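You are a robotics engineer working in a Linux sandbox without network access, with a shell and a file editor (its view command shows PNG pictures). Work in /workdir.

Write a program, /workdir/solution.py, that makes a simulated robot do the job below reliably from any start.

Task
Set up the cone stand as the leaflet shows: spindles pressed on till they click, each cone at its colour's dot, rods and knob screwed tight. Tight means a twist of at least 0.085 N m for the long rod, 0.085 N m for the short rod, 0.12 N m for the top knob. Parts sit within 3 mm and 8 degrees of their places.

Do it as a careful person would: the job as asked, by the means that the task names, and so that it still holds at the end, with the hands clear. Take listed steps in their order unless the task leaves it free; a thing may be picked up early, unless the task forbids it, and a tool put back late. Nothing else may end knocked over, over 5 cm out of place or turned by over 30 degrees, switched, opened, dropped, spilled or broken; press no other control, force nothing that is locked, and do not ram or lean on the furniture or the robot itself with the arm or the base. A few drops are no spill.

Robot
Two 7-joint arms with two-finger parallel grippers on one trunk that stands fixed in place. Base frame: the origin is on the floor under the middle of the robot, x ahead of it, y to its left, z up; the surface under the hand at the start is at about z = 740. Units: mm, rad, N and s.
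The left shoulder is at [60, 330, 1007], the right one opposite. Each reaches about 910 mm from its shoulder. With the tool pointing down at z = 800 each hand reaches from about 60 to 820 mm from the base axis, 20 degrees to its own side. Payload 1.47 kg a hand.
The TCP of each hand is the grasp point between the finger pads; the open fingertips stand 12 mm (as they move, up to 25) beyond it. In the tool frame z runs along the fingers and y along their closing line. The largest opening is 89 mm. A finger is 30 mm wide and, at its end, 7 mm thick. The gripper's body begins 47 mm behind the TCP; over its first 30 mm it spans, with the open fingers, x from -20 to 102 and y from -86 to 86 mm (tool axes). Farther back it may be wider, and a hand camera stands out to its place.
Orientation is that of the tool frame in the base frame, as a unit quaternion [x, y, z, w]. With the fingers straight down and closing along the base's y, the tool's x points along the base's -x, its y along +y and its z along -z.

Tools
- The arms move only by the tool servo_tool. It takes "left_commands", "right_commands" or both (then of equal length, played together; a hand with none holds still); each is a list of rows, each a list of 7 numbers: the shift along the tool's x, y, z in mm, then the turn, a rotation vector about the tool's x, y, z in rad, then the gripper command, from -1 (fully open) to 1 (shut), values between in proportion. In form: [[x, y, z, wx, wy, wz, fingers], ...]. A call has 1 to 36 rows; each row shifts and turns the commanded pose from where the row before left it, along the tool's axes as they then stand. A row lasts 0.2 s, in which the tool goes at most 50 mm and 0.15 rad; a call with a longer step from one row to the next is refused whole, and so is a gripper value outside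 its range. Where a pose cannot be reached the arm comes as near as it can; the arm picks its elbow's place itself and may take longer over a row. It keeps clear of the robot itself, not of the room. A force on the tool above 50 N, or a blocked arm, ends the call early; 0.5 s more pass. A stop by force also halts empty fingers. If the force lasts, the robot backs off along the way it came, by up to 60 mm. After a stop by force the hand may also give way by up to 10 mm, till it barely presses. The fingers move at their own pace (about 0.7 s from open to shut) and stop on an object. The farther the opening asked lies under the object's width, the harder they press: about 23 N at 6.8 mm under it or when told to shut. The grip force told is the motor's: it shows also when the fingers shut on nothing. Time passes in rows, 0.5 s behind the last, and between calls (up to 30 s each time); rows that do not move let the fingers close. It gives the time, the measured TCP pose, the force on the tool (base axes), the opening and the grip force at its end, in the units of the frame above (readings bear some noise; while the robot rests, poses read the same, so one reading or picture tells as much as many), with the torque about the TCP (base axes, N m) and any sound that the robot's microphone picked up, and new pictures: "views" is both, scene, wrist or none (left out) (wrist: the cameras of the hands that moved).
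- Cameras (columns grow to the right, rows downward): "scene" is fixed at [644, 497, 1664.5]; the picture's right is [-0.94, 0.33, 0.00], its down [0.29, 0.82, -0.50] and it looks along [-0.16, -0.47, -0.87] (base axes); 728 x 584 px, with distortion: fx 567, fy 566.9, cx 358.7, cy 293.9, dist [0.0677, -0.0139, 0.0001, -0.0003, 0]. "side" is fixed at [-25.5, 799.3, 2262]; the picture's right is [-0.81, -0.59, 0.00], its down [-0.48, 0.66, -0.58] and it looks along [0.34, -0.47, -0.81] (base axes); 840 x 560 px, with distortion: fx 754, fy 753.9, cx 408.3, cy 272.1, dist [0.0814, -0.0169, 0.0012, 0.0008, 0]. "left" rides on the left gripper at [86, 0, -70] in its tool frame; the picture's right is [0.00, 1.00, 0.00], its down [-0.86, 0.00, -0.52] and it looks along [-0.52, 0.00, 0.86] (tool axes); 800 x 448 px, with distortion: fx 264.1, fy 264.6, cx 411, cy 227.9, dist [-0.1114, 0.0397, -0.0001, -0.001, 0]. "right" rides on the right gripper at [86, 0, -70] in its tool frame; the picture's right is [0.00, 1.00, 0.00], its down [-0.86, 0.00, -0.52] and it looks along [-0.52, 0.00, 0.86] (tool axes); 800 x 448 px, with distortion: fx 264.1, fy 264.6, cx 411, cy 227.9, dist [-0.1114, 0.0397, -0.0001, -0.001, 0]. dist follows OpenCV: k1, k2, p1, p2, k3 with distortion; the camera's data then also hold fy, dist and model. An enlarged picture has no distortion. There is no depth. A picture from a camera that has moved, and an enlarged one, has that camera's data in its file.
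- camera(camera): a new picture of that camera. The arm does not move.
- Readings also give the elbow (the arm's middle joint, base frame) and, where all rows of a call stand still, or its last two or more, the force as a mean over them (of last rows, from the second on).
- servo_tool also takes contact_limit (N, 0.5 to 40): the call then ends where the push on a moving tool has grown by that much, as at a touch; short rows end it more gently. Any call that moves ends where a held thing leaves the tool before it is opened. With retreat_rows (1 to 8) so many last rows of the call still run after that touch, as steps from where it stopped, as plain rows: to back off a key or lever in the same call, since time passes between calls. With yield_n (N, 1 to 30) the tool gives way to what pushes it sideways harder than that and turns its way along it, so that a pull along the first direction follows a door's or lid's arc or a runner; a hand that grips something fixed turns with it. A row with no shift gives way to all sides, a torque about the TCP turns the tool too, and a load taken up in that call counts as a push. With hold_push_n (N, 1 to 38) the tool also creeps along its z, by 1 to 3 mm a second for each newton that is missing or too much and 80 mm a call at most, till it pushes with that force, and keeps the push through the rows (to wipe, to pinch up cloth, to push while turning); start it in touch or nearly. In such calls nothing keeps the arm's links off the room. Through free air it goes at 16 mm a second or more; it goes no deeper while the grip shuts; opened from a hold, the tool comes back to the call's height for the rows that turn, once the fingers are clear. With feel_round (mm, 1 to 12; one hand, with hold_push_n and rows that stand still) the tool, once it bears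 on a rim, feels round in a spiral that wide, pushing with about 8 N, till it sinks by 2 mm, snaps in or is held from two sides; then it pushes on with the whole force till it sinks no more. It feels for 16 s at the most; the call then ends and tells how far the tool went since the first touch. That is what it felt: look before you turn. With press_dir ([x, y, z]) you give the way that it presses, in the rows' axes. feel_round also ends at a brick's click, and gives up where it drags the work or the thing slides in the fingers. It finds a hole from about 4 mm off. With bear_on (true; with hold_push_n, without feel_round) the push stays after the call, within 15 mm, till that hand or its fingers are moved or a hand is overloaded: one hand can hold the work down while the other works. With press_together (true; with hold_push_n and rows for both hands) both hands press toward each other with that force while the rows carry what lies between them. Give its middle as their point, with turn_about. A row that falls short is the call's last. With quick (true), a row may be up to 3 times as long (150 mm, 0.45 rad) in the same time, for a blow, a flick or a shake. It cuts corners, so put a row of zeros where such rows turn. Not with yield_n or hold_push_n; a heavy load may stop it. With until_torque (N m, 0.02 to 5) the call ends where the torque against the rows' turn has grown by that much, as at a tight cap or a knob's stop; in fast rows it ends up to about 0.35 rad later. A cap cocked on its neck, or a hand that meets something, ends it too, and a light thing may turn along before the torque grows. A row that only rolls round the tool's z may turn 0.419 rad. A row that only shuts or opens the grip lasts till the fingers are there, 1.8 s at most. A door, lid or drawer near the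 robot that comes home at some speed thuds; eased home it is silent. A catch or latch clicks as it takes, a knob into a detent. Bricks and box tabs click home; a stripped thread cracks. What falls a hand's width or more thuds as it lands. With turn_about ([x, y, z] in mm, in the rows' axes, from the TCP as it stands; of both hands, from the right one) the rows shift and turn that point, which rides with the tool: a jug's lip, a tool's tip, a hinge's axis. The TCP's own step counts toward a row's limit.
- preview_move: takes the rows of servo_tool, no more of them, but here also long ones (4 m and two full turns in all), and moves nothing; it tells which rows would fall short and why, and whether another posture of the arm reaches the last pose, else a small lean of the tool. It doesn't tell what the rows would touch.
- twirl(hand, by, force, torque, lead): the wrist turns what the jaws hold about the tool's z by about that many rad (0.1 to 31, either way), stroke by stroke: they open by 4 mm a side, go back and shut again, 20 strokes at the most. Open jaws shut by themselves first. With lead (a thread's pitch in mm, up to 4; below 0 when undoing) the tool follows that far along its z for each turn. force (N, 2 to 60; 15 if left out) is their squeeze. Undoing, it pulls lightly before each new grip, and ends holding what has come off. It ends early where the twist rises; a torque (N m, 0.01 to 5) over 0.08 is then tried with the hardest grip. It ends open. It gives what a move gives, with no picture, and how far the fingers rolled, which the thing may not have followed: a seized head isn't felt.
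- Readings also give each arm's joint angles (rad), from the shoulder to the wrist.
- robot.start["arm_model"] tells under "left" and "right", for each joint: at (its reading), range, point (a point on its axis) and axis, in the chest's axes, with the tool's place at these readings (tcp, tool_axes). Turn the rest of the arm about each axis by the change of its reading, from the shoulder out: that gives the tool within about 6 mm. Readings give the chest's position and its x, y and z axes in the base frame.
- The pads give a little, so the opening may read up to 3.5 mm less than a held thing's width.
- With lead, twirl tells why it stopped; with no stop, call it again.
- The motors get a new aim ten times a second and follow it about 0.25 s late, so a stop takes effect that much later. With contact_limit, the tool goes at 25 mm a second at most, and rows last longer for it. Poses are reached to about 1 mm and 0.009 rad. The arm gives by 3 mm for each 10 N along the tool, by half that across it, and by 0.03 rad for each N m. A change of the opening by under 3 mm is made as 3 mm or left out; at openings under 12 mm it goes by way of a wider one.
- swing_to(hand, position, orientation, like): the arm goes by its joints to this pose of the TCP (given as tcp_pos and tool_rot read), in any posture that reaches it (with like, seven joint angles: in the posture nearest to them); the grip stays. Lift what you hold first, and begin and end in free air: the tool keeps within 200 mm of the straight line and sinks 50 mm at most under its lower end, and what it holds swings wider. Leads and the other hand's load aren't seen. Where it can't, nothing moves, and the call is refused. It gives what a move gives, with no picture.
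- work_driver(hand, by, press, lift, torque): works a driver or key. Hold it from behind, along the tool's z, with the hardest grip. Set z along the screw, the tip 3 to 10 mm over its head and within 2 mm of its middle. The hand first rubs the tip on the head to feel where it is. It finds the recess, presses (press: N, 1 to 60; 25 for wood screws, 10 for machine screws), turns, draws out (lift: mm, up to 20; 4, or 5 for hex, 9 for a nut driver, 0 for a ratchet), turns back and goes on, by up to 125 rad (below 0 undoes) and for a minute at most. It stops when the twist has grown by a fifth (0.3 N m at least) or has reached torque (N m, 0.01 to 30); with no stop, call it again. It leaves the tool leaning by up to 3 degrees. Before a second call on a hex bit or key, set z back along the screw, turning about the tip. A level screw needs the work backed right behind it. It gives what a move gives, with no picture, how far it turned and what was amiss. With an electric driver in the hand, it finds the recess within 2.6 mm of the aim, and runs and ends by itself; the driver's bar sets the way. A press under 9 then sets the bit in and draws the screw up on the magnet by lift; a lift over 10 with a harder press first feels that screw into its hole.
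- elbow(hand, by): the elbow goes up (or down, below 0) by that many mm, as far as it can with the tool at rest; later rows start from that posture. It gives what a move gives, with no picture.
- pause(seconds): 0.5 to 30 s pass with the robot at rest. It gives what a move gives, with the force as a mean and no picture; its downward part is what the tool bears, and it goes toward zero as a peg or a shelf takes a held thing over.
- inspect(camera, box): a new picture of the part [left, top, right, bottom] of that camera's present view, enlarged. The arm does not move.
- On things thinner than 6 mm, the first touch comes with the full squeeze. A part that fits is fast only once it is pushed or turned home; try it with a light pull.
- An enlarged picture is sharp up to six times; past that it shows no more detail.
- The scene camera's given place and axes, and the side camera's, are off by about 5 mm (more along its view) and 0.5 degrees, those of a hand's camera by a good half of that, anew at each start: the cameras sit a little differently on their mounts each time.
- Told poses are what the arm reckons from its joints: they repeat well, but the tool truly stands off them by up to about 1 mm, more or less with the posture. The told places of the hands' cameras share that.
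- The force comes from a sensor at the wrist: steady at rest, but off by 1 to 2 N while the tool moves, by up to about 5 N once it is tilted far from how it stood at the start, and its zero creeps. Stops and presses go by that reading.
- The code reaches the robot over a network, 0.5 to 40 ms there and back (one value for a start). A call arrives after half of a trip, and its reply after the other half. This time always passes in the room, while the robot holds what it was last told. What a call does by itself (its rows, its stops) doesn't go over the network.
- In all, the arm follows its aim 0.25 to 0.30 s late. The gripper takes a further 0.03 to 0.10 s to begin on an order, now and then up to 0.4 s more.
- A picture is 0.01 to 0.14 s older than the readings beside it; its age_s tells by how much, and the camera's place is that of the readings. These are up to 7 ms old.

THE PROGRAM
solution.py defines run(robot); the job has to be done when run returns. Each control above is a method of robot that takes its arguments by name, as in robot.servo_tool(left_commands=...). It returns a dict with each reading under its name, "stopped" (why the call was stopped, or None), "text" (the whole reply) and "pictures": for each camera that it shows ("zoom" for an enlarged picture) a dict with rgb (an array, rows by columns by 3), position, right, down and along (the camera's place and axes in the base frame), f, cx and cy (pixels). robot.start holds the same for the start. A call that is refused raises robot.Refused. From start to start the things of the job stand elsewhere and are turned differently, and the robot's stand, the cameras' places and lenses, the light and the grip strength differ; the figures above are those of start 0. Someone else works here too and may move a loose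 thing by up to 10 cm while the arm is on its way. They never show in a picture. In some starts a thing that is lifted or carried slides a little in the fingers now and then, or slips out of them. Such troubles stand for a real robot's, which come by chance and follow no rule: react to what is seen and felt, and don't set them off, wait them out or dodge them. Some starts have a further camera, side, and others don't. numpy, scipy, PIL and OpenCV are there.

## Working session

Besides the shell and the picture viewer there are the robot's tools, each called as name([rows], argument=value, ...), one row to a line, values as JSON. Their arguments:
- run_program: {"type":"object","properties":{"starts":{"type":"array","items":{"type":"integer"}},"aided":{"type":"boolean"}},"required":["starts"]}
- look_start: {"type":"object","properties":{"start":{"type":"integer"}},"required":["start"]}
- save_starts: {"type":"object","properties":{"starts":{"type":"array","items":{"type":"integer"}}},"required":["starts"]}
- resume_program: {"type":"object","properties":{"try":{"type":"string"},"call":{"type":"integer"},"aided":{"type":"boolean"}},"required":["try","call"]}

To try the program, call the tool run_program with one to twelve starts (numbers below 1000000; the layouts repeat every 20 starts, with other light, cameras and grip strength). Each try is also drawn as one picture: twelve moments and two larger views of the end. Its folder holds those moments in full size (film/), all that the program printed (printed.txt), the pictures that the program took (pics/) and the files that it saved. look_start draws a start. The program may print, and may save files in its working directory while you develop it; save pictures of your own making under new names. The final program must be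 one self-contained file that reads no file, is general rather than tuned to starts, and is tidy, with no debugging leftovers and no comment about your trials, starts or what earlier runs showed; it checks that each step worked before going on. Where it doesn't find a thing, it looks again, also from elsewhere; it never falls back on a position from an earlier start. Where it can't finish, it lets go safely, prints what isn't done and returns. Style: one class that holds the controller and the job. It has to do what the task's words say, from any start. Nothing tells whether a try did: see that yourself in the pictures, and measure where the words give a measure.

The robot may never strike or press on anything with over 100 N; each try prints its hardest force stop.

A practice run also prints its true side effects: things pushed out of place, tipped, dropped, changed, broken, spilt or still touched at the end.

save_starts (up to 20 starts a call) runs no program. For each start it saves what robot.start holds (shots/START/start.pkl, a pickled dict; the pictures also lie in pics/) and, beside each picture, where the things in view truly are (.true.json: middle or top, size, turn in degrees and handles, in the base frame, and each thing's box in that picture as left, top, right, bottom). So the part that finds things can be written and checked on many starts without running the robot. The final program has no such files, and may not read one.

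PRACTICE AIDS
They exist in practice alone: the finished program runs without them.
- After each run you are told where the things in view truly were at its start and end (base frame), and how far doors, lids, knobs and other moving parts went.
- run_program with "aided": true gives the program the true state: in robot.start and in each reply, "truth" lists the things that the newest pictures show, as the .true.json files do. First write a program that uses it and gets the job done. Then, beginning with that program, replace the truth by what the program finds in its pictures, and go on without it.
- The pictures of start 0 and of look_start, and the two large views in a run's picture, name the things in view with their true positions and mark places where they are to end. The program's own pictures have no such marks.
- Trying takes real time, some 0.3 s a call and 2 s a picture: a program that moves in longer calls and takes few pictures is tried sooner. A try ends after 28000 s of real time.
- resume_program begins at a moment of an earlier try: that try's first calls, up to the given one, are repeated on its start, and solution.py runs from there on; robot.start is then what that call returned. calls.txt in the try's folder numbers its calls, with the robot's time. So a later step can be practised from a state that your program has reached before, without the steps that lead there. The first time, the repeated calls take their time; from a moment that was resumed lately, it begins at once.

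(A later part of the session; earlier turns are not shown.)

```bash
cd /workdir; ls; wc -l src/*.py; cat mk.sh; cat src/a_vision.py
```

```text
__pycache__
cal.py
cal1.pkl
dev.py
devtail.py
e1.py
e2.py
e3.py
e4.py
ed.py
end.py
fake.py
lg
lib.py
mk.sh
mont.py
o0.txt
o1.txt
pics
runs
shapefit.py
shots
solution.py
src
src_019
src_025
start0
t0.py
t1.py
t10.py
t11.py
t12.py
t13.py
t14.py
t15.py
t16.py
t17.py
t2.py
t3.py
t4.py
t5.py
t6.py
t7.py
t8.py
t9.py
viz.py
vw.py
x.py
  429 src/a_vision.py
  297 src/a_wfind.py
  307 src/b_arm.py
  213 src/c_base.py
  528 src/d_job.py
 1774 total
#!/bin/bash
# mk.sh dev [resume-state]  |  mk.sh final
cd /workdir
if [ "$1" = final ]; then cat src/*.py > solution.py; else cat src/*.py devtail.py > solution.py; echo "RESUME='/workdir/$2'" >> solution.py; [ -n "$3" ] && cat $3 >> solution.py; fi
python3 -m py_compile solution.py && python3 -c "import solution"
"""Sets up the thread cone stand: spindles, pads, holders, rods, cones, guide ring and knob.

Lengths are in mm and angles in rad, in the robot's base frame unless said otherwise.
A round part's pose is the middle of its foot and the direction of its axis.
"""
from functools import partial
from itertools import permutations, product
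from types import SimpleNamespace as Record

import cv2
import numpy as np
from scipy.ndimage import gaussian_filter1d
from scipy.optimize import least_squares
from scipy.spatial.transform import Rotation

UP = np.array([0.0, 0.0, 1.0])
DEG = np.pi / 180
WHOLE = (-np.inf, np.inf)

# ---------------------------------------------------------------- the kit

PLATE_HALF, PLATE_CORNER, PLATE_THICK = 90.0, 12.0, 14.0
STUD_OFFSET, DOT_OFFSET, DOT_RADIUS = 49.2, 77.2, 7.8
CORNERS = np.array([[1.0, 1, 0], [-1, 1, 0], [-1, -1, 0], [1, -1, 0]])
COLOURS = ("green", "yellow", "red", "blue")
TRAY_FLOOR, TRAY_RIM, RIM_WIDTH = 6.0, 10.5, 4.0
TRAY_HALVES = ((115.5, 153.5), (135.5, 153.5))
RING_RADIUS, RING_WIRE = 68.4, 1.6
EASEL_SLOPE, EASEL_HEIGHT = 2.1, 320.0

# Profiles as (radius, height, edge that shows from every side), from the foot's axis round to the top's.
PROFILES = {
    "stud": [(9, 0, 0), (3, 0, 1), (3, 6.9, 0), (1.9, 8, 1), (0, 8, 0)],
    "centre stud": [(9, 0, 0), (3, 0, 1), (3, 8.9, 0), (1.9, 10, 1), (0, 10, 0)],
    "spindle": [(3.1, 8, 0), (3.1, 0.8, 1), (3.9, 0, 0), (7.3, 0, 0), (8, 0.7, 1), (8, 11.3, 1), (7.3, 12, 0),
                (4, 12, 0), (4, 56.5, 0), (2.7, 58, 1), (0, 58, 0)],
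    "pad": [(8.7, 4, 0), (8.7, 0, 0), (25.2, 0, 0), (26, 0.8, 0), (26, 8.2, 0), (25.2, 9, 0), (8.9, 9, 1), (8.7, 4, 0)],
    "holder": [(4.4, 20, 0), (4.4, 0, 1), (16.7, 0, 0), (12.7, 34, 0), (4.4, 34, 1), (4.4, 20, 0)],
    "long rod": [(3, 8, 0), (3, 0, 1), (8.4, 0, 0), (9, 0.6, 0), (9, 94.5, 1), (8.5, 95, 0), (3, 95, 0),
                 (3, 103.8, 0), (1.9, 105, 0), (0, 105, 0)],
    "short rod": [(3, 8, 0), (3, 0, 0), (8.4, 0, 0), (9, 0.6, 0), (9, 62.2, 0), (8.5, 62.8, 0), (3, 62.8, 1),
                  (3, 87.8, 0), (1.9, 89, 1), (0, 89, 0)],
    "cone": [(20, 20, 0), (23, 0, 1), (25, 0, 0), (25, 3, 0), (24.6, 4.6, 1), (17, 85.7, 0), (10.5, 85.7, 1),
             (9.3, 94, 0), (7.9, 94, 1), (7.9, 80, 0)],
    "ring": [(3.4, 9, 0), (3.4, 0, 1), (10.4, 0, 0), (11, 0.6, 0), (11, 17.4, 1), (10.4, 18, 0), (4.2, 18, 1), (3.4, 17, 0)],
    "knob": [(3, 5, 0), (3, 0, 1), (9.5, 0, 0), (9.5, 6.2, 0), (14, 6.2, 0), (14, 15.8, 0), (12.1, 18, 1), (0, 18, 0)],
}
LYING_SLOPES = {"spindle": (-4,), "holder": (-7,), "long rod": (0,), "short rod": (0,), "cone": (-5,), "knob": (0, 33)}
LIGHTNESS = {"spindle": (0.15, 1.5), "pad": (0, 0.45), "holder": (0.4, 2), "long rod": (0.15, 1.5), "short rod": (0, 0.4),
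             "ring": (0.3, 2), "knob": (0, 0.4)}
SURE = {"cone": 0.7, "ring": 0.7, "pad": 0.7, "holder": 0.66, "short rod": 0.66, "knob": 0.68, "long rod": 0.58, "spindle": 0.55}


def unit(v):
    return v / np.linalg.norm(v, axis=-1, keepdims=True)


def turn(vector):
    return Rotation.from_rotvec(np.array(vector, float)).as_matrix()


def turn_vector(matrix):
    return Rotation.from_matrix(matrix).as_rotvec()


def swing(a, b):
    """The least turn that takes direction a to direction b."""
    cross = np.cross(a, b)
    size = np.linalg.norm(cross)
    return np.eye(3) if size < 1e-9 else turn(cross / size * np.arctan2(size, a @ b))


def frame_about(axis):
    """A turn that takes the upright to some direction."""
    return swing(UP, axis) if axis[2] > -0.9 else swing(-UP, axis) @ np.diag([1.0, -1, -1])


def heading(yaw):
    return np.array([np.cos(yaw), np.sin(yaw), 0.0])


def angle(a, b):
    return float(np.arccos(np.clip(unit(a) @ unit(b), -1, 1)))


def wrapped(a, period=2 * np.pi):
    return (a + period / 2) % period - period / 2


def build_shape(profile):
    """Samples a profile's circles and flanks once, so that contours are quick to draw."""
    points = np.array(profile, float)
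    steps = np.diff(points[:, :2], axis=0)
    normals = unit(np.c_[steps[:, 1], -steps[:, 0]])
    circles, flanks = [], []
    for i in range(1, len(points) - 1):
        r, h, marked = points[i]
        convex = steps[i - 1, 0] * steps[i, 1] - steps[i - 1, 1] * steps[i, 0] > 0
        count = int(np.clip(r * 3.2, 16, 56))
        if convex or marked:
            circles += [(r, h, t, marked, *normals[i - 1], *normals[i])
                        for t in (np.arange(count) + 0.5) * 2 * np.pi / count]
        if steps[i, 1] > 4:
            count = int(np.clip(steps[i, 1] / 2.2, 4, 22))
            flanks += [(*(points[i, :2] + w * steps[i]), side, steps[i, 0] / steps[i, 1])
                       for w in (np.arange(count) + 0.5) / count for side in (1, -1)]
    rising = np.flatnonzero(steps[:, 1] > 0)
    outer = np.concatenate([points[i:i + 2, :2] + [[0, 1e-4], [0, 0]] for i in rising])
    return Record(circles=np.array(circles).T, flanks=np.array(flanks).T, radii=outer[:, 0], heights=outer[:, 1],
                  length=outer[-1, 1], radius=outer[:, 0].max())


SHAPES = {kind: build_shape(profile) for kind, profile in PROFILES.items()}


def radius_at(kind, height):
    return np.interp(height, SHAPES[kind].heights, SHAPES[kind].radii, left=0, right=0)


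def part(kind, foot, axis=UP, **more):
    """A thing and its pose. `spoke` is the direction of one of the ring's spokes; `cover` lists what may hide it;
    `shown` gives the heights between which it is looked at; `play` is how unsure its height is."""
    usual = {"spoke": np.zeros(3), "colour": None, "cover": (), "shown": WHOLE, "play": 0.0, "parts": (), "score": 0.0}
    return Record(kind=kind, foot=np.array(foot, float), axis=np.array(axis, float), **{**usual, **more})


def moved(thing, **changes):
    return Record(**{**vars(thing), **changes})


def carried(thing, position, axes):
    """A thing given in a frame, seen from outside that frame."""
    return moved(thing, foot=position + axes @ thing.foot, axis=axes @ thing.axis, spoke=axes @ thing.spoke)


def point_on(thing, height):
    return thing.foot + np.multiply.outer(height, thing.axis)


def middle(thing):
    return point_on(thing, SHAPES[thing.kind].length / 2 if thing.kind in SHAPES else 0)


def on_plate(plate, local):
    return plate.foot + np.asarray(local) @ turn(UP * plate.yaw).T


def parts_on(plate):
    return [carried(thing, plate.foot, turn(UP * plate.yaw)) for thing in plate.parts]


def distance_to(thing, points):
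    """About how far some points are from a part; 0 inside it."""
    height = (points - thing.foot) @ thing.axis
    nearest = np.clip(height, 0.01, SHAPES[thing.kind].length - 0.01)
    outward = np.linalg.norm(points - point_on(thing, height), axis=-1) - radius_at(thing.kind, nearest)
    return np.hypot(np.maximum(outward, 0), height - nearest)


def unhidden(points, tangents, eye, things):
    """Those points of a contour that none of some parts hides from an eye."""
    for thing in things:
        rays = points[:, None] + unit(eye - points)[:, None] * np.arange(3, 180, 4.0)[:, None]
        shown = distance_to(thing, rays).min(axis=1) > 0.5
        points, tangents = points[shown], tangents[shown]
    return points, tangents


def circle(radius, count):
    t = (np.arange(count) + 0.5) * 2 * np.pi / count
    out = np.c_[np.cos(t), np.sin(t), 0 * t]
    return radius * out, np.cross(UP, out)


def plate_contour(plate, eye):
    """The plate's dots, those of its top edges that face away from the eye, and the cones on it."""
    rim, along = circle(DOT_RADIUS, 20)
    points, tangents = [rim + c * DOT_OFFSET for c in CORNERS], [along] * 4
    local_eye = turn(UP * plate.yaw).T @ (eye - plate.foot)
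    for out in map(heading, np.arange(4) * np.pi / 2):
        if local_eye @ out < PLATE_HALF - 10:
            side = np.cross(UP, out)
            points.append(out * (PLATE_HALF - 0.3) + np.outer(np.linspace(-66, 66, 6), side))
            tangents.append(np.tile(side, (6, 1)))
    cones = [thing for thing in parts_on(plate) if thing.kind == "cone"]
    flat = unhidden(on_plate(plate, np.vstack(points)), np.vstack(tangents) @ turn(UP * plate.yaw).T, eye, cones)
    return tuple(map(np.vstack, zip(flat, *[[column[::4] for column in contour(cone, eye)] for cone in cones])))


def rim_of(tray, margin, count):
    """Points and tangents along the top of a tray's rim, at some distance outward from its inner edge."""
    corners = on_plate(tray, CORNERS * np.r_[tray.half + margin, 0] + UP * (TRAY_RIM - TRAY_FLOOR))
    sides = np.roll(corners, -1, axis=0) - corners
    points = corners + ((np.arange(count) + 0.5) / count)[:, None, None] * sides
    return points.reshape(-1, 3), np.tile(unit(sides), (count, 1))


def contour(thing, eye):
    """Points and tangents of the edges that a thing shows to an eye."""
    if thing.kind == "tray":
        return tuple(map(np.vstack, zip(rim_of(thing, 0, 13), rim_of(thing, RIM_WIDTH, 4))))
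    if thing.kind == "plate":
        return plate_contour(thing, eye)
    if thing.kind == "dot":
        rim, along = circle(DOT_RADIUS, 32)
        return thing.foot + rim, along
    shape = SHAPES[thing.kind]
    high = (eye - thing.foot) @ thing.axis
    toward = eye - thing.foot - high * thing.axis + [1e-6, 2e-6, 3e-6]
    away = np.linalg.norm(toward)
    frame = np.array([toward / away, np.cross(thing.axis, toward / away), thing.axis])
    r, h, t, marked, r1, h1, r2, h2 = shape.circles
    before, after = (nr * (away * np.cos(t) - r) + nh * (high - h) > 0 for nr, nh in ((r1, h1), (r2, h2)))
    shown = (before != after) | (before & (marked > 0))
    r, h, t = r[shown], h[shown], t[shown]
    points, tangents = [np.c_[r * np.cos(t), r * np.sin(t), h]], [np.c_[-np.sin(t), np.cos(t), 0 * t]]
    r, h, side, slope = shape.flanks
    cos = (r + slope * (high - h)) / away
    sin = side * np.sqrt(np.maximum(1 - cos ** 2, 0))
    points.append(np.c_[r * cos, r * sin, h][abs(cos) < 1])
    tangents.append(np.c_[slope * cos, slope * sin, 1 + 0 * h][abs(cos) < 1])
    if thing.kind == "ring":
        for radius in (RING_RADIUS - RING_WIRE, RING_RADIUS + RING_WIRE):
            rim, along = circle(radius, 24)
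            points.append(rim + UP * RING_WIRE)
            tangents.append(along)
        for third in np.arange(3 if thing.spoke.any() else 0) * 2 * np.pi / 3:
            out = turn(UP * third) @ frame @ thing.spoke
            for side in np.cross(UP, out) * [[RING_WIRE], [-RING_WIRE]]:
                points.append(np.outer(np.linspace(20, 60, 8), out) + side + UP * RING_WIRE)
                tangents.append(np.tile(out, (8, 1)))
    points, tangents = np.vstack(points), np.vstack(tangents)
    rays = points[:, None] + unit([away, 0, high] - points)[:, None] * np.geomspace(1.5, shape.length + 20, 18)[:, None]
    hidden = (np.hypot(rays[..., 0], rays[..., 1]) < radius_at(thing.kind, rays[..., 2]) - 0.2).any(axis=1)
    hidden |= (points[:, 2] < thing.shown[0]) | (points[:, 2] > thing.shown[1])
    return unhidden(thing.foot + points[~hidden] @ frame, unit(tangents[~hidden]) @ frame, eye, thing.cover)


# ---------------------------------------------------------------- pictures

def make_view(picture, fix=np.zeros(6)):
    """An enlarged picture with its camera, the camera's mounting error taken out."""
    u, _, v = np.linalg.svd(np.array([picture["right"], picture["down"], picture["along"]], float))
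    axes = turn(fix[3:]) @ u @ v
    lens = np.array([[picture["f"], 0, picture["cx"] - 0.5], [0, picture["f"], picture["cy"] - 0.5], [0, 0, 1]])
    return Record(picture=picture, rgb=np.ascontiguousarray(picture["rgb"]), f=picture["f"], matrix=lens @ axes,
                  eye=np.array(picture["position"], float) + (u @ v).T @ fix[:3], edges={}, blind=None, smooth=None)


def project(view, points):
    q = (points - view.eye) @ view.matrix.T
    return q[..., :2] / np.maximum(q[..., 2:], 1e-3)


def in_sight(view, pixels, margin=2):
    rows, columns = view.rgb.shape[:2]
    inside = ((pixels >= margin) & (pixels < [columns - margin, rows - margin])).all(axis=-1)
    if view.blind is not None:
        at = np.where(inside[..., None], pixels, 0).astype(int)
        inside &= view.blind[at[..., 1], at[..., 0]] == 0
    return inside


def sample(image, pixels):
    pixels = np.clip(pixels, -9, 9999).astype(np.float32)
    return cv2.remap(image, pixels[..., 0], pixels[..., 1], cv2.INTER_LINEAR, borderMode=cv2.BORDER_REPLICATE)


def colour_at(view, points):
    """The median colour at those of some points that are in sight, or None."""
    pixels = project(view, points)
    pixels = pixels[in_sight(view, pixels)]
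    return np.median(sample(view.rgb, pixels[None])[0], axis=0) if len(pixels) >= 0.3 * len(points) else None


def colour_name(rgb):
    if rgb is None or rgb.max() - rgb.min() < 0.2 * rgb.max() + 5:
        return None
    hue = cv2.cvtColor(np.float32([[rgb]]) / 255, cv2.COLOR_RGB2HSV)[0, 0, 0]
    return "red" if hue < 20 or hue > 320 else "yellow" if hue < 75 else "green" if hue < 180 else "blue"


def edge_maps(view, reach):
    """For eight directions, how clear an edge runs that way within some pixels of each pixel."""
    reach = int(round(reach))
    if None not in view.edges:
        image = cv2.GaussianBlur(np.sqrt(view.rgb.astype(np.float32) + 12) * 22, (0, 0), 0.9)
        gx, gy = (cv2.Sobel(image, cv2.CV_32F, *order, scale=1 / 8) for order in ((1, 0), (0, 1)))
        xx, yy, xy = (cv2.GaussianBlur((a * b).mean(axis=2), (0, 0), 0.8) for a, b in ((gx, gx), (gy, gy), (gx, gy)))
        power = np.hypot(xx - yy, 2 * xy) + 1e-6
        strength = np.sqrt(power)
        strength = np.maximum(strength - 0.8 * cv2.blur(np.minimum(strength, 3), (15, 15)), 0)
        clear = strength ** 2 / (strength ** 2 + 2.0 ** 2) * 255
        cos, sin = (xx - yy) / power, 2 * xy / power
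        view.edges[None] = [(clear * np.clip((cos * np.float32(np.cos(t)) + sin * np.float32(np.sin(t)) - 0.6) / 0.3, 0, 1))
                            .astype(np.uint8) for t in np.arange(8) * np.pi / 4]
    if reach not in view.edges:
        disc = cv2.getStructuringElement(cv2.MORPH_ELLIPSE, (2 * reach + 1,) * 2)
        maps = np.array([cv2.addWeighted(cv2.dilate(m, disc), 0.8, m, 0.2, 0) for m in view.edges[None]])
        maps[:, [0, -1]] = maps[:, :, [0, -1]] = 60
        if view.blind is not None:
            maps[:, view.blind > 0] = 60
        view.edges[reach] = maps
    return view.edges[reach]


def image_normals(view, points, tangents):
    pixels = project(view, points)
    along = unit(project(view, points + 0.1 * tangents) - pixels + 1e-9)
    return pixels, along[:, ::-1] * [1, -1]


def match(view, thing, shifts, tolerance, most=70):
    """How well a thing's contour lies on the picture's edges (0 to 1), for each of many shifts."""
    points, tangents = contour(thing, view.eye)
    if len(points) < 8:
        return np.zeros(len(shifts))
    some = np.linspace(0, len(points) - 1, min(most, len(points))).astype(int)
    _, normals = image_normals(view, points[some], tangents[some])
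    maps = edge_maps(view, tolerance * view.f / (50 * round(np.linalg.norm(thing.foot - view.eye) / 50 + 0.5)))
    way = np.round(np.arctan2(normals[:, 1], normals[:, 0]) * 8 / np.pi).astype(np.int32) % 8
    a = ((points[some] - view.eye) @ view.matrix.T).astype(np.float32)
    b = (shifts @ view.matrix.T).astype(np.float32)
    depth = np.maximum(a[:, 2] + b[:, 2:], 1)
    columns = np.clip((a[:, 0] + b[:, :1]) / depth + 0.5, 0, maps.shape[2] - 1).astype(np.int32)
    rows = np.clip((a[:, 1] + b[:, 1:2]) / depth + 0.5, 0, maps.shape[1] - 1).astype(np.int32)
    return maps.ravel().take((way * maps.shape[1] + rows) * maps.shape[2] + columns).mean(axis=1) / 255


def grid(half, step, first=(1, 0, 0), second=(0, 1, 0)):
    ticks = np.arange(-round(half / step), round(half / step) + 1) * step
    return (ticks[:, None, None] * np.array(first) + ticks[None, :, None] * np.array(second)).reshape(-1, 3).astype(float)


def edge_offsets(view, thing, reach):
    """Contour points in sight, their plane normals, and how far (mm) the nearest clear edge is from each."""
    points, tangents = contour(thing, view.eye)
    pixels, normals = image_normals(view, points, tangents)
    seen = in_sight(view, pixels, 3)
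    total = len(points)
    points, tangents, pixels, normals = points[seen], tangents[seen], pixels[seen], normals[seen]
    if len(points) < 6:
        return points[:0], points[:0], np.zeros(0), np.zeros(0), total
    if view.smooth is None:
        view.smooth = np.sqrt(view.rgb.astype(np.float32) + 12) * 22
    planes = unit(np.cross(tangents, points - view.eye))
    scale = ((project(view, points + 0.1 * planes) - pixels) * normals).sum(axis=1) * 10
    span = max(2.0, reach * np.median(abs(scale)))
    steps = np.arange(-span - 4, span + 4.1, 0.5)
    line = pixels[:, None] + normals[:, None] * steps[:, None]
    profile = sum(sample(view.smooth, line + k * normals[:, None, ::-1] * [1, -1]) for k in (-1.5, 0, 1.5)) / 3
    slope = np.sqrt(((gaussian_filter1d(profile, 1.6, axis=1, order=1) * 2) ** 2).mean(axis=2))
    peak = (slope >= np.roll(slope, 1, 1)) & (slope > np.roll(slope, -1, 1)) & (abs(steps) <= span)
    clear = slope ** 2 / (slope ** 2 + 3.0 ** 2) * peak
    i, j = np.arange(len(points)), (clear * np.exp(-(steps / span) ** 2)).argmax(axis=1)
    a, b, c = slope[i, j - 1], slope[i, j], slope[i, j + 1]
    offsets = steps[j] + 0.25 * np.clip((a - c) / np.minimum(a - 2 * b + c, -1e-6), -1, 1)
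    return points, planes, offsets / scale, clear[i, j], total


def refine(views, thing, slack=(9, 9, 9), lean=0.3, reaches=(1.6, 1.1, 0.8, 0.6, 0.5)):
    """Fits a thing to the edges in some views, within about `slack` (mm) and `lean` (rad) of its given pose."""
    stiff = np.diag(0.5 / np.r_[slack, lean, lean, 1.0 if thing.kind == "plate" else lean] ** 2)
    change = np.zeros(6)
    for reach in reaches:
        centre = middle(thing)
        points, planes, offsets, clear = (np.concatenate(column) for column in
                                          zip(*[edge_offsets(view, thing, reach)[:4] for view in views]))
        rows = np.c_[planes, np.cross(points - centre, planes)]
        step = np.zeros(6)
        for _ in range(4):
            weights = clear / (1 + ((offsets - rows @ step) / (reach * 0.4)) ** 2)
            step = np.linalg.solve(rows.T * weights @ rows + stiff, rows.T * weights @ offsets - stiff @ change)
        change += step
        if thing.kind == "plate":
            thing = moved(thing, foot=thing.foot + step[:3], yaw=thing.yaw + step[5])
        else:
            spin = turn(step[3:])
            thing = moved(thing, foot=centre + step[:3] + spin @ (thing.foot - centre), axis=spin @ thing.axis)
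    return moved(thing, score=min(support(view, thing) for view in views))


def support(view, thing):
    """The share of a thing's contour that lies on clear edges."""
    allowed = 0.45 + 0.5 * np.linalg.norm(thing.foot - view.eye) / view.f
    _, _, offsets, clear, total = edge_offsets(view, thing, 1.3 * allowed)
    return float((np.minimum(clear / 0.4, 1) * (abs(offsets) < allowed)).sum() / max(len(clear), 0.6 * total, 1))


def best_fit(views, guesses, shifts, tolerance):
    """The best of some guessed poses, each tried at many shifts."""
    fits = []
    for guess in guesses:
        scores = np.mean([match(view, guess, shifts, tolerance) for view in views], axis=0)
        fits.append(moved(guess, foot=guess.foot + shifts[scores.argmax()], score=scores.max()))
    return max(fits, key=lambda fit: fit.score)


def search_plate(view, plate, half, yaws):
    """The plate within some distance and turn of where it was thought to be, at the range where it seems to be."""
    plate = best_fit([view], [moved(plate, yaw=plate.yaw + yaw) for yaw in yaws], grid(half, 4), 2.8)
    shifts = np.vstack([grid(5, 1) + (plate.foot - view.eye) * share for share in np.linspace(-0.06, 0.06, 13)])
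    return best_fit([view], [moved(plate, yaw=plate.yaw + yaw) for yaw in np.arange(-3, 3.1, 0.75) * DEG], shifts, 0.7)


def seen_dots(view, plate):
    """The plate's dots that show clearly, by the number of their corner."""
    dots = [best_fit([view], [part("dot", place)], grid(4, 0.8), 0.8) for place in on_plate(plate, CORNERS * DOT_OFFSET)]
    dots = [refine([view], dot, slack=(3, 3, 0.02), lean=0.001) for dot in dots]
    return {i: dot for i, dot in enumerate(dots) if dot.score > 0.75}


def mounting_error(views, plate):
    """From several views of the plate's dots: the camera's mounting error, the plate's pose and the misfit."""
    sightings = []
    for view in views:
        dots = seen_dots(view, search_plate(view, plate, 28, np.array([-3, 0, 3]) * DEG))
        if len(dots) >= 2:
            sightings.append((view, list(dots), project(view, np.array([dot.foot for dot in dots.values()]))))

    def misfit(x):
        places = on_plate(moved(plate, foot=x[6:9], yaw=x[9] / 100), CORNERS * DOT_OFFSET)
        rows = [(project(make_view(view.picture, x[:6] / [1, 1, 1, 100, 100, 100]), places[corners]) - pixels).ravel()
                * np.linalg.norm(view.eye - plate.foot) / view.f for view, corners, pixels in sightings]
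        return np.concatenate(rows + [x[:6] * [0.1, 0.1, 0.1, 0.4, 0.4, 0.4], [(x[8] - plate.foot[2]) * 0.1]])

    fit = least_squares(misfit, np.r_[np.zeros(6), plate.foot, plate.yaw * 100], loss="soft_l1", f_scale=0.4)
    error = np.sqrt(np.mean(fit.fun[:-7] ** 2)) if len(sightings) >= 4 else np.inf
    return fit.x[:6] / [1, 1, 1, 100, 100, 100], moved(plate, foot=fit.x[6:9], yaw=fit.x[9] / 100), error
```

```bash
cd /workdir; cat src/a_wfind.py
```

```text
# ---------------------------------------------------------------- finding things

def sees(view, thing):
    return bool(in_sight(view, project(view, point_on(thing, np.array([0, SHAPES[thing.kind].length])))).all())


def shade(view, rgb):
    """Colours as shares of the plate's white."""
    return rgb / view.white


def top_view(views, centre, step):
    """The median colour, over some views, of a level grid of points; NaN where none shows it."""
    x, y = np.meshgrid(np.arange(-420, 421, step), np.arange(-760, 761, step), indexing="ij")
    points = centre + np.dstack([x, y, 0 * x])
    layers = []
    for view in views:
        pixels = project(view, points)
        layers.append(np.where(in_sight(view, pixels)[..., None], shade(view, sample(view.rgb, pixels)), np.inf))
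    layers = np.sort(np.array(layers, np.float32), axis=0)
    count = np.isfinite(layers[..., :1]).sum(axis=0)
    return points, np.where(count > 0, np.take_along_axis(layers, (np.maximum(count - 1, 0) // 2)[None], 0)[0], np.nan)


def regions(mask, points, smallest):
    """The outlines of a mask's larger patches, as points."""
    mask = cv2.morphologyEx(mask.astype(np.uint8), cv2.MORPH_OPEN, np.ones((5, 5)))
    outlines = [points[c[:, 0, 1], c[:, 0, 0], :2].astype(np.float32)
                for c in cv2.findContours(mask, cv2.RETR_EXTERNAL, cv2.CHAIN_APPROX_SIMPLE)[0]]
    return [outline for outline in outlines if cv2.contourArea(outline) > smallest]


def within(box, points, margin=0.0):
    local = (points - box.foot) @ turn(UP * box.yaw)
    return (abs(local[..., :2]) < box.half + margin).all(axis=-1)


def inside(outline, point):
    """How far a point is inside an outline on the table; below 0 outside it."""
    return cv2.pointPolygonTest(outline, (float(point[0]), float(point[1])), True)


def find_trays_and_leaflet(views, plate):
    """The grey trays as rectangles, and the outlines of other large pale things, such as the leaflet."""
    points, colours = top_view(views, plate.foot - UP * (PLATE_THICK - TRAY_FLOOR), 2.0)
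    blueness = colours[..., 2] / (colours[..., 0] + 1e-3)
    neutral = (blueness > 0.84) & (blueness < 1.4) & ~within(moved(plate, half=PLATE_HALF), points, 4)
    trays = []
    for outline in regions(neutral & (colours[..., 1] < 0.9), points, 25000):
        centre, _, yaw = cv2.minAreaRect(outline)
        guesses = [part("tray", [*centre, points[0, 0, 2]], yaw=(yaw + quarter + off) * DEG, half=np.array(half))
                   for half in TRAY_HALVES for quarter in (0, 90) for off in (-3, -1.5, 0, 1.5, 3)]
        near = sorted(views, key=lambda view: -in_sight(view, project(view, rim_of(guesses[0], 0, 9)[0])).sum())[:4]
        tray = best_fit(near, guesses, grid(48, 3), 2.5)
        tray = best_fit(near, [moved(tray, yaw=tray.yaw + off * DEG) for off in np.arange(-1.5, 1.6, 0.25)], grid(5, 0.7), 0.8)
        if tray.score > 0.45 and not any(within(other, tray.foot) for other in trays):
            trays.append(tray)
            neutral &= ~within(tray, points, 8)
    pale = neutral & (colours[..., 1] > 0.3) & (points[..., 0] > plate.foot[0] - 50)
    return trays, [cv2.convexHull(outline)[:, 0] for outline in regions(pale, points, 8000)]


def easel_points(outline, table):
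    """Points all over a board that leans back within an outline, as the leaflet does, and down its sides."""
    corners = cv2.approxPolyDP(outline, 8, True)[:, 0]
    sides = np.roll(corners, -1, axis=0) - corners
    front = sides[np.argmax(abs(sides[:, 1]) * (corners[:, 0] + sides[:, 0] / 2 <= outline[:, 0].mean()))]
    back = unit(np.array([front[1], -front[0]]) * np.sign(front[1]))
    edge = np.vstack([np.linspace(a, b, int(np.linalg.norm(b - a) / 10) + 2) for a, b in zip(outline, np.roll(outline, 1, 0))])
    face = [spot for spot in outline.mean(axis=0) + grid(400, 10)[:, :2] if inside(outline, spot) > 0]
    spots = np.vstack([edge] + face)
    tops = np.minimum(10 + EASEL_SLOPE * (spots @ back - (edge @ back).min()), EASEL_HEIGHT)
    skirts = [[*spot, height] for spot, top in zip(edge, tops) for height in np.arange(0, top, 12)]
    return np.vstack([np.c_[spots, tops], skirts]) + UP * table


def resting_poses(kind, rarity):
    """The ways that a part can rest, each with its middle over the origin.

    Rarity 0 is as it was laid out, 1 as it falls on a level top, 2 as it falls onto other things.
    """
    lying, length = LYING_SLOPES.get(kind, ()), SHAPES[kind].length
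    if rarity == 0:
        ways = [(90, 0)] + [(slope, 0) for slope in lying if kind == "spindle"]
    elif rarity == 1:
        ways = [(slope, 0) for slope in lying if kind != "spindle"] + [(-90, 0)] * (kind in ("holder", "knob"))
    else:
        ways = [(slope + more, lift) for slope in lying[:1] for more, lift in ((-16, 0), (16, 0), (0, 9))]
        ways += [(90, 9), (78, 0), (62, 0)] if length < 40 else []
        ways += [(-90, 9), (-70, 0)] if kind in ("holder", "knob") else []
    poses = []
    for slope, lift in ways:
        for yaw in np.arange(0, 360, 360 if abs(slope) == 90 else 45 if abs(slope) > 60 else 10 if length > 40 else 20) * DEG:
            axis = heading(yaw) * np.cos(slope * DEG) + UP * np.sin(slope * DEG)
            pose = part(kind, -axis * length / 2, axis, play=6.0 * (rarity == 2))
            poses.append(moved(pose, foot=pose.foot + UP * (lift - surface(pose)[:, 2].min())))
    return poses


def skin(thing, eye):
    """Points on the side of a part that faces an eye."""
    if thing.kind == "pad":
        return thing.foot + thing.axis * 9 + circle(18, 16)[0] @ frame_about(thing.axis).T
    heights = np.linspace(0.15, 0.75, 12) * SHAPES[thing.kind].length
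    toward = eye - thing.foot
    toward = unit(toward - (toward @ thing.axis) * thing.axis + 1e-6)
    return np.vstack([point_on(thing, heights) + np.outer(radius_at(thing.kind, heights), turn(thing.axis * a) @ toward)
                      for a in (-0.5, 0, 0.5)])


def looks_right(view, thing):
    """Whether the colour inside a part's contour suits its kind. The long rod mirrors what it stands on."""
    rgb = colour_at(view, skin(thing, view.eye))
    if rgb is None:
        return False
    colour = shade(view, rgb)
    tint = np.ptp(colour) / (colour.max() + 0.1)
    if thing.kind == "cone":
        return tint > 0.25
    low, high = LIGHTNESS.get(thing.kind, (0, 2))
    return tint < (0.48 if thing.kind == "long rod" else 0.33) and low < colour.mean() < high


def rating(views, thing, tolerance=0.7):
    """How well a part fits the views that show it: by its edges, marked down where its colour is wrong."""
    scores = [match(view, thing, np.zeros((1, 3)), tolerance + np.linalg.norm(thing.foot - view.eye) / view.f / 2, 200)[0]
              * (1 if looks_right(view, thing) else 0.6) for view in views if sees(view, thing)]
    scores = np.sort(scores)[len(scores) // 4:]
    return float(np.mean(scores)) * (1 if len(scores) > 1 or len(views) == 1 else 0.7) if len(scores) else 0.0


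def busy(view, points):
    """How much edge there is near some points' places in a picture; 1 out of sight."""
    if "busy" not in view.edges:
        view.edges["busy"] = cv2.blur(edge_maps(view, 2).max(axis=0), (21, 21))
    pixels = project(view, points)
    return np.where(in_sight(view, pixels, 8), sample(view.edges["busy"], pixels[None])[0] / 255, 1.0)


def candidates(views, poses, cells, most):
    """The best places for a part in some poses, among cells of floor points."""
    fits = []
    for points in cells:
        centre = points.mean(axis=0)
        near = [view for view in views if sees(view, moved(poses[0], foot=poses[0].foot + centre))]
        near = sorted(near, key=lambda view: np.linalg.norm(view.eye - centre))[:3]
        if len(near) < min(2, len(views)):
            continue
        if poses[0].kind == "spindle":
            points = points[np.min([busy(view, points + middle(poses[0])) for view in near], axis=0) > 0.15]
        for pose in poses if len(points) else ():
            guess = moved(pose, foot=pose.foot + centre)
            scores = np.mean([match(view, guess, points - centre, 2.2, 48) for view in near], axis=0)
            for _ in range(2):
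                best = scores.argmax()
                fits.append(moved(pose, foot=pose.foot + points[best], score=scores[best]))
                scores = scores * (np.linalg.norm(points - points[best], axis=1) > 15)
    chosen = []
    for fit in sorted(fits, key=lambda fit: -fit.score):
        if len(chosen) < most and all(np.linalg.norm(middle(fit) - middle(other)) > 10 or fit.axis @ other.axis < 0.5
                                      for other in chosen):
            chosen.append(fit)
    return chosen


def tilted(thing, tilts):
    """A part tilted about its middle by each of some turns."""
    centre = middle(thing)
    return [carried(moved(thing, foot=thing.foot - centre), centre, turn(tilt)) for tilt in tilts]


def stacked(shifts, heights):
    return np.vstack([shifts + UP * height for height in heights])


def settle(views, thing, play, hinge=None):
    """A part's pose fitted closely to some views, with its rating.

    `play` is how unsure its height is; `hinge`, if given, is the only axis that it can have tilted about.
    """
    near = [view for view in views if sees(view, thing)]
    if not near:
        return moved(thing, score=0.0)
    if play > 3:
        tilts = grid(24, 6) @ frame_about(thing.axis).T if hinge is None else np.outer(np.arange(-60, 61, 5), hinge)
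        shifts = stacked(grid(play, play / 5), np.linspace(-play, play, 9))
        thing, play = best_fit(near, tilted(thing, tilts * DEG), shifts, 1.4), 2.0
    if play == 0:
        thing = refine(near, best_fit(near, [thing], grid(4, 0.7), 0.8), slack=(3, 3, 0.2), lean=0.001)
    else:
        tilts = grid(8, 4) @ frame_about(thing.axis).T if hinge is None else np.outer(np.arange(-12, 13, 1.5), hinge)
        thing = best_fit(near, tilted(thing, tilts * DEG), stacked(grid(4, 1), (-play, 0, play)), 0.9)
        thing = refine(near, thing, slack=(3, 3, play), lean=0.1 if hinge is None else 0.004)
    score = rating(views, thing)
    if thing.kind == "cone":
        colours = [shade(view, rgb) for view in near for rgb in [colour_at(view, skin(thing, view.eye))] if rgb is not None]
        thing = moved(thing, colour=colour_name(200 * np.median(colours, axis=0)) if colours else None)
    if thing.kind == "ring":
        spokes = [moved(thing, spoke=frame_about(thing.axis) @ heading(a * DEG)) for a in np.arange(0, 120, 0.75)]
        thing = max(spokes, key=lambda ring: sum(match(view, ring, np.zeros((1, 3)), 0.6, 400)[0] for view in near[:3]))
    return moved(thing, score=score)


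def has_slid(view, hold):
    """Whether a held part's foot shows well away from where it was in the fingers."""
    thing, sideways = moved(carried(hold, view.position, view.axes), shown=(-1, 19)), view.axes[:, 1]
    across = unit(np.cross(sideways, thing.foot - view.eye))
    shifts = grid(12, 0.25, across, sideways)
    shifts = shifts[abs(shifts @ sideways) < 1.1]
    scores = match(view, thing, shifts, 0.45, 150)
    return scores.max() < 0.4 or abs(shifts[scores.argmax()] @ across) > (4 if hold.kind == "cone" else 2.5)


def overlap(a, b):
    heights = np.linspace(0.1, 0.9, 7) * SHAPES[a.kind].length
    return bool((distance_to(b, point_on(a, heights)) < 0.7 * radius_at(a.kind, heights)).any())


def floor_at(world, points):
    """The height of the table, a tray's floor or the plate under some points."""
    table = world.plate.foot[2] - PLATE_THICK
    heights = np.where(within(moved(world.plate, half=PLATE_HALF), points), table + PLATE_THICK, table)
    for tray in world.trays:
        heights = np.where(within(tray, points, RIM_WIDTH / 2), table + TRAY_FLOOR, heights)
    return heights


def height_play(world, thing):
    """How unsure a resting part's height is: not at all where it stands on one floor, more where it bridges two."""
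    if np.ptp(floor_at(world, surface(thing))) > 0:
        return max(thing.play, 3.0)
    return max(thing.play, 0.0 if abs(thing.axis[2]) > 0.995 else 0.7)


def wires_of(ring):
    spokes = [np.outer(np.arange(11, 68, 2.0), turn(ring.axis * a) @ ring.spoke) for a in np.arange(3) * 2 * np.pi / 3]
    return point_on(ring, RING_WIRE) + np.vstack([circle(RING_RADIUS, 200)[0] @ frame_about(ring.axis).T] + spokes)


def surface(thing):
    """Points all over a part's outside."""
    length = SHAPES[thing.kind].length
    heights = np.linspace(0.01, length - 0.01, int(length / 6) + 2)[:, None, None]
    points = (circle(1, 20)[0] * radius_at(thing.kind, heights) + UP * heights).reshape(-1, 3)
    points = thing.foot + points @ frame_about(thing.axis).T
    return np.vstack([points, wires_of(thing)[::3] + RING_WIRE * UP]) if thing.kind == "ring" else points


def without_lines(view, points):
    """A view that has no edges along some lines of points, such as rims and wires."""
    keep = np.ones(view.rgb.shape[:2], np.uint8)
    for pixel, distance in zip(np.clip(project(view, points), -99, 9999), np.linalg.norm(points - view.eye, axis=1)):
        cv2.circle(keep, tuple(map(int, pixel.round())), int(3.5 * view.f / distance + 1), 0, -1)
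    edge_maps(view, 1)
    return moved(view, edges={None: [edges * keep for edges in view.edges[None]]})


def floor_cells(world, centre, half):
    """The floor round some point as cells of closely spaced points, without what the leaflet covers."""
    cells = []
    for shift in grid(half, 75):
        points = centre + shift + grid(36, 3)
        points[:, 2] = floor_at(world, points)
        if -310 < shift[0] < 455 and all(inside(wall, centre + shift) < 25 for wall in world.walls):
            cells.append(points)
    return cells


def find_parts(views, world, known, wanted, lost):
    """Up to the wanted number of loose parts of each kind, some of which may be known.

    Rarer poses are tried where some are missing or doubtful, the rarest only for a kind that may have been lost.
    """
    found, cells = [], floor_cells(world, world.plate.foot, 600)
    wanted = {kind: count - sum(thing.kind == kind for thing in known) for kind, count in wanted.items()}
    for rarity in range(3):
        for kind, count in wanted.items():
            fits = [thing for thing in found if thing.kind == kind]
            poses = resting_poses(kind, rarity) if rarity < 2 or kind == lost else []
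            if not poses or sum(fit.score > SURE[kind] for fit in fits) >= count:
                continue
            found = [thing for thing in found if thing.kind != kind]
            lines = [rim_of(tray, RIM_WIDTH / 2, 110)[0] for tray in world.trays]
            lines += [wires_of(thing) for thing in found if thing.kind == "ring"]
            plain = [without_lines(view, np.vstack(lines)) for view in views] if kind == "spindle" and lines else views
            fits += [settle(plain, guess, height_play(world, guess)) for guess in candidates(plain, poses, cells, 3 * count + 6)]
            for fit in sorted(fits, key=lambda fit: -fit.score):
                rivals = [thing for thing in found + known + parts_on(world.plate) if overlap(fit, thing) or overlap(thing, fit)]
                rivals += [thing for thing in world.mistaken if thing.kind == kind and overlap(fit, thing)]
                walled = any(inside(wall, middle(fit)) > 0 for wall in world.walls)
                beaten = [thing for thing in rivals if any(thing is other for other in found) and fit.score > thing.score + 0.1]
                if (fit.score > SURE[kind] - 0.15 and len(rivals) == len(beaten) and not walled
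                        and sum(thing.kind == kind for thing in found) < count):
                    found = [thing for thing in found if not any(thing is other for other in beaten)] + [fit]
    return found + known
```

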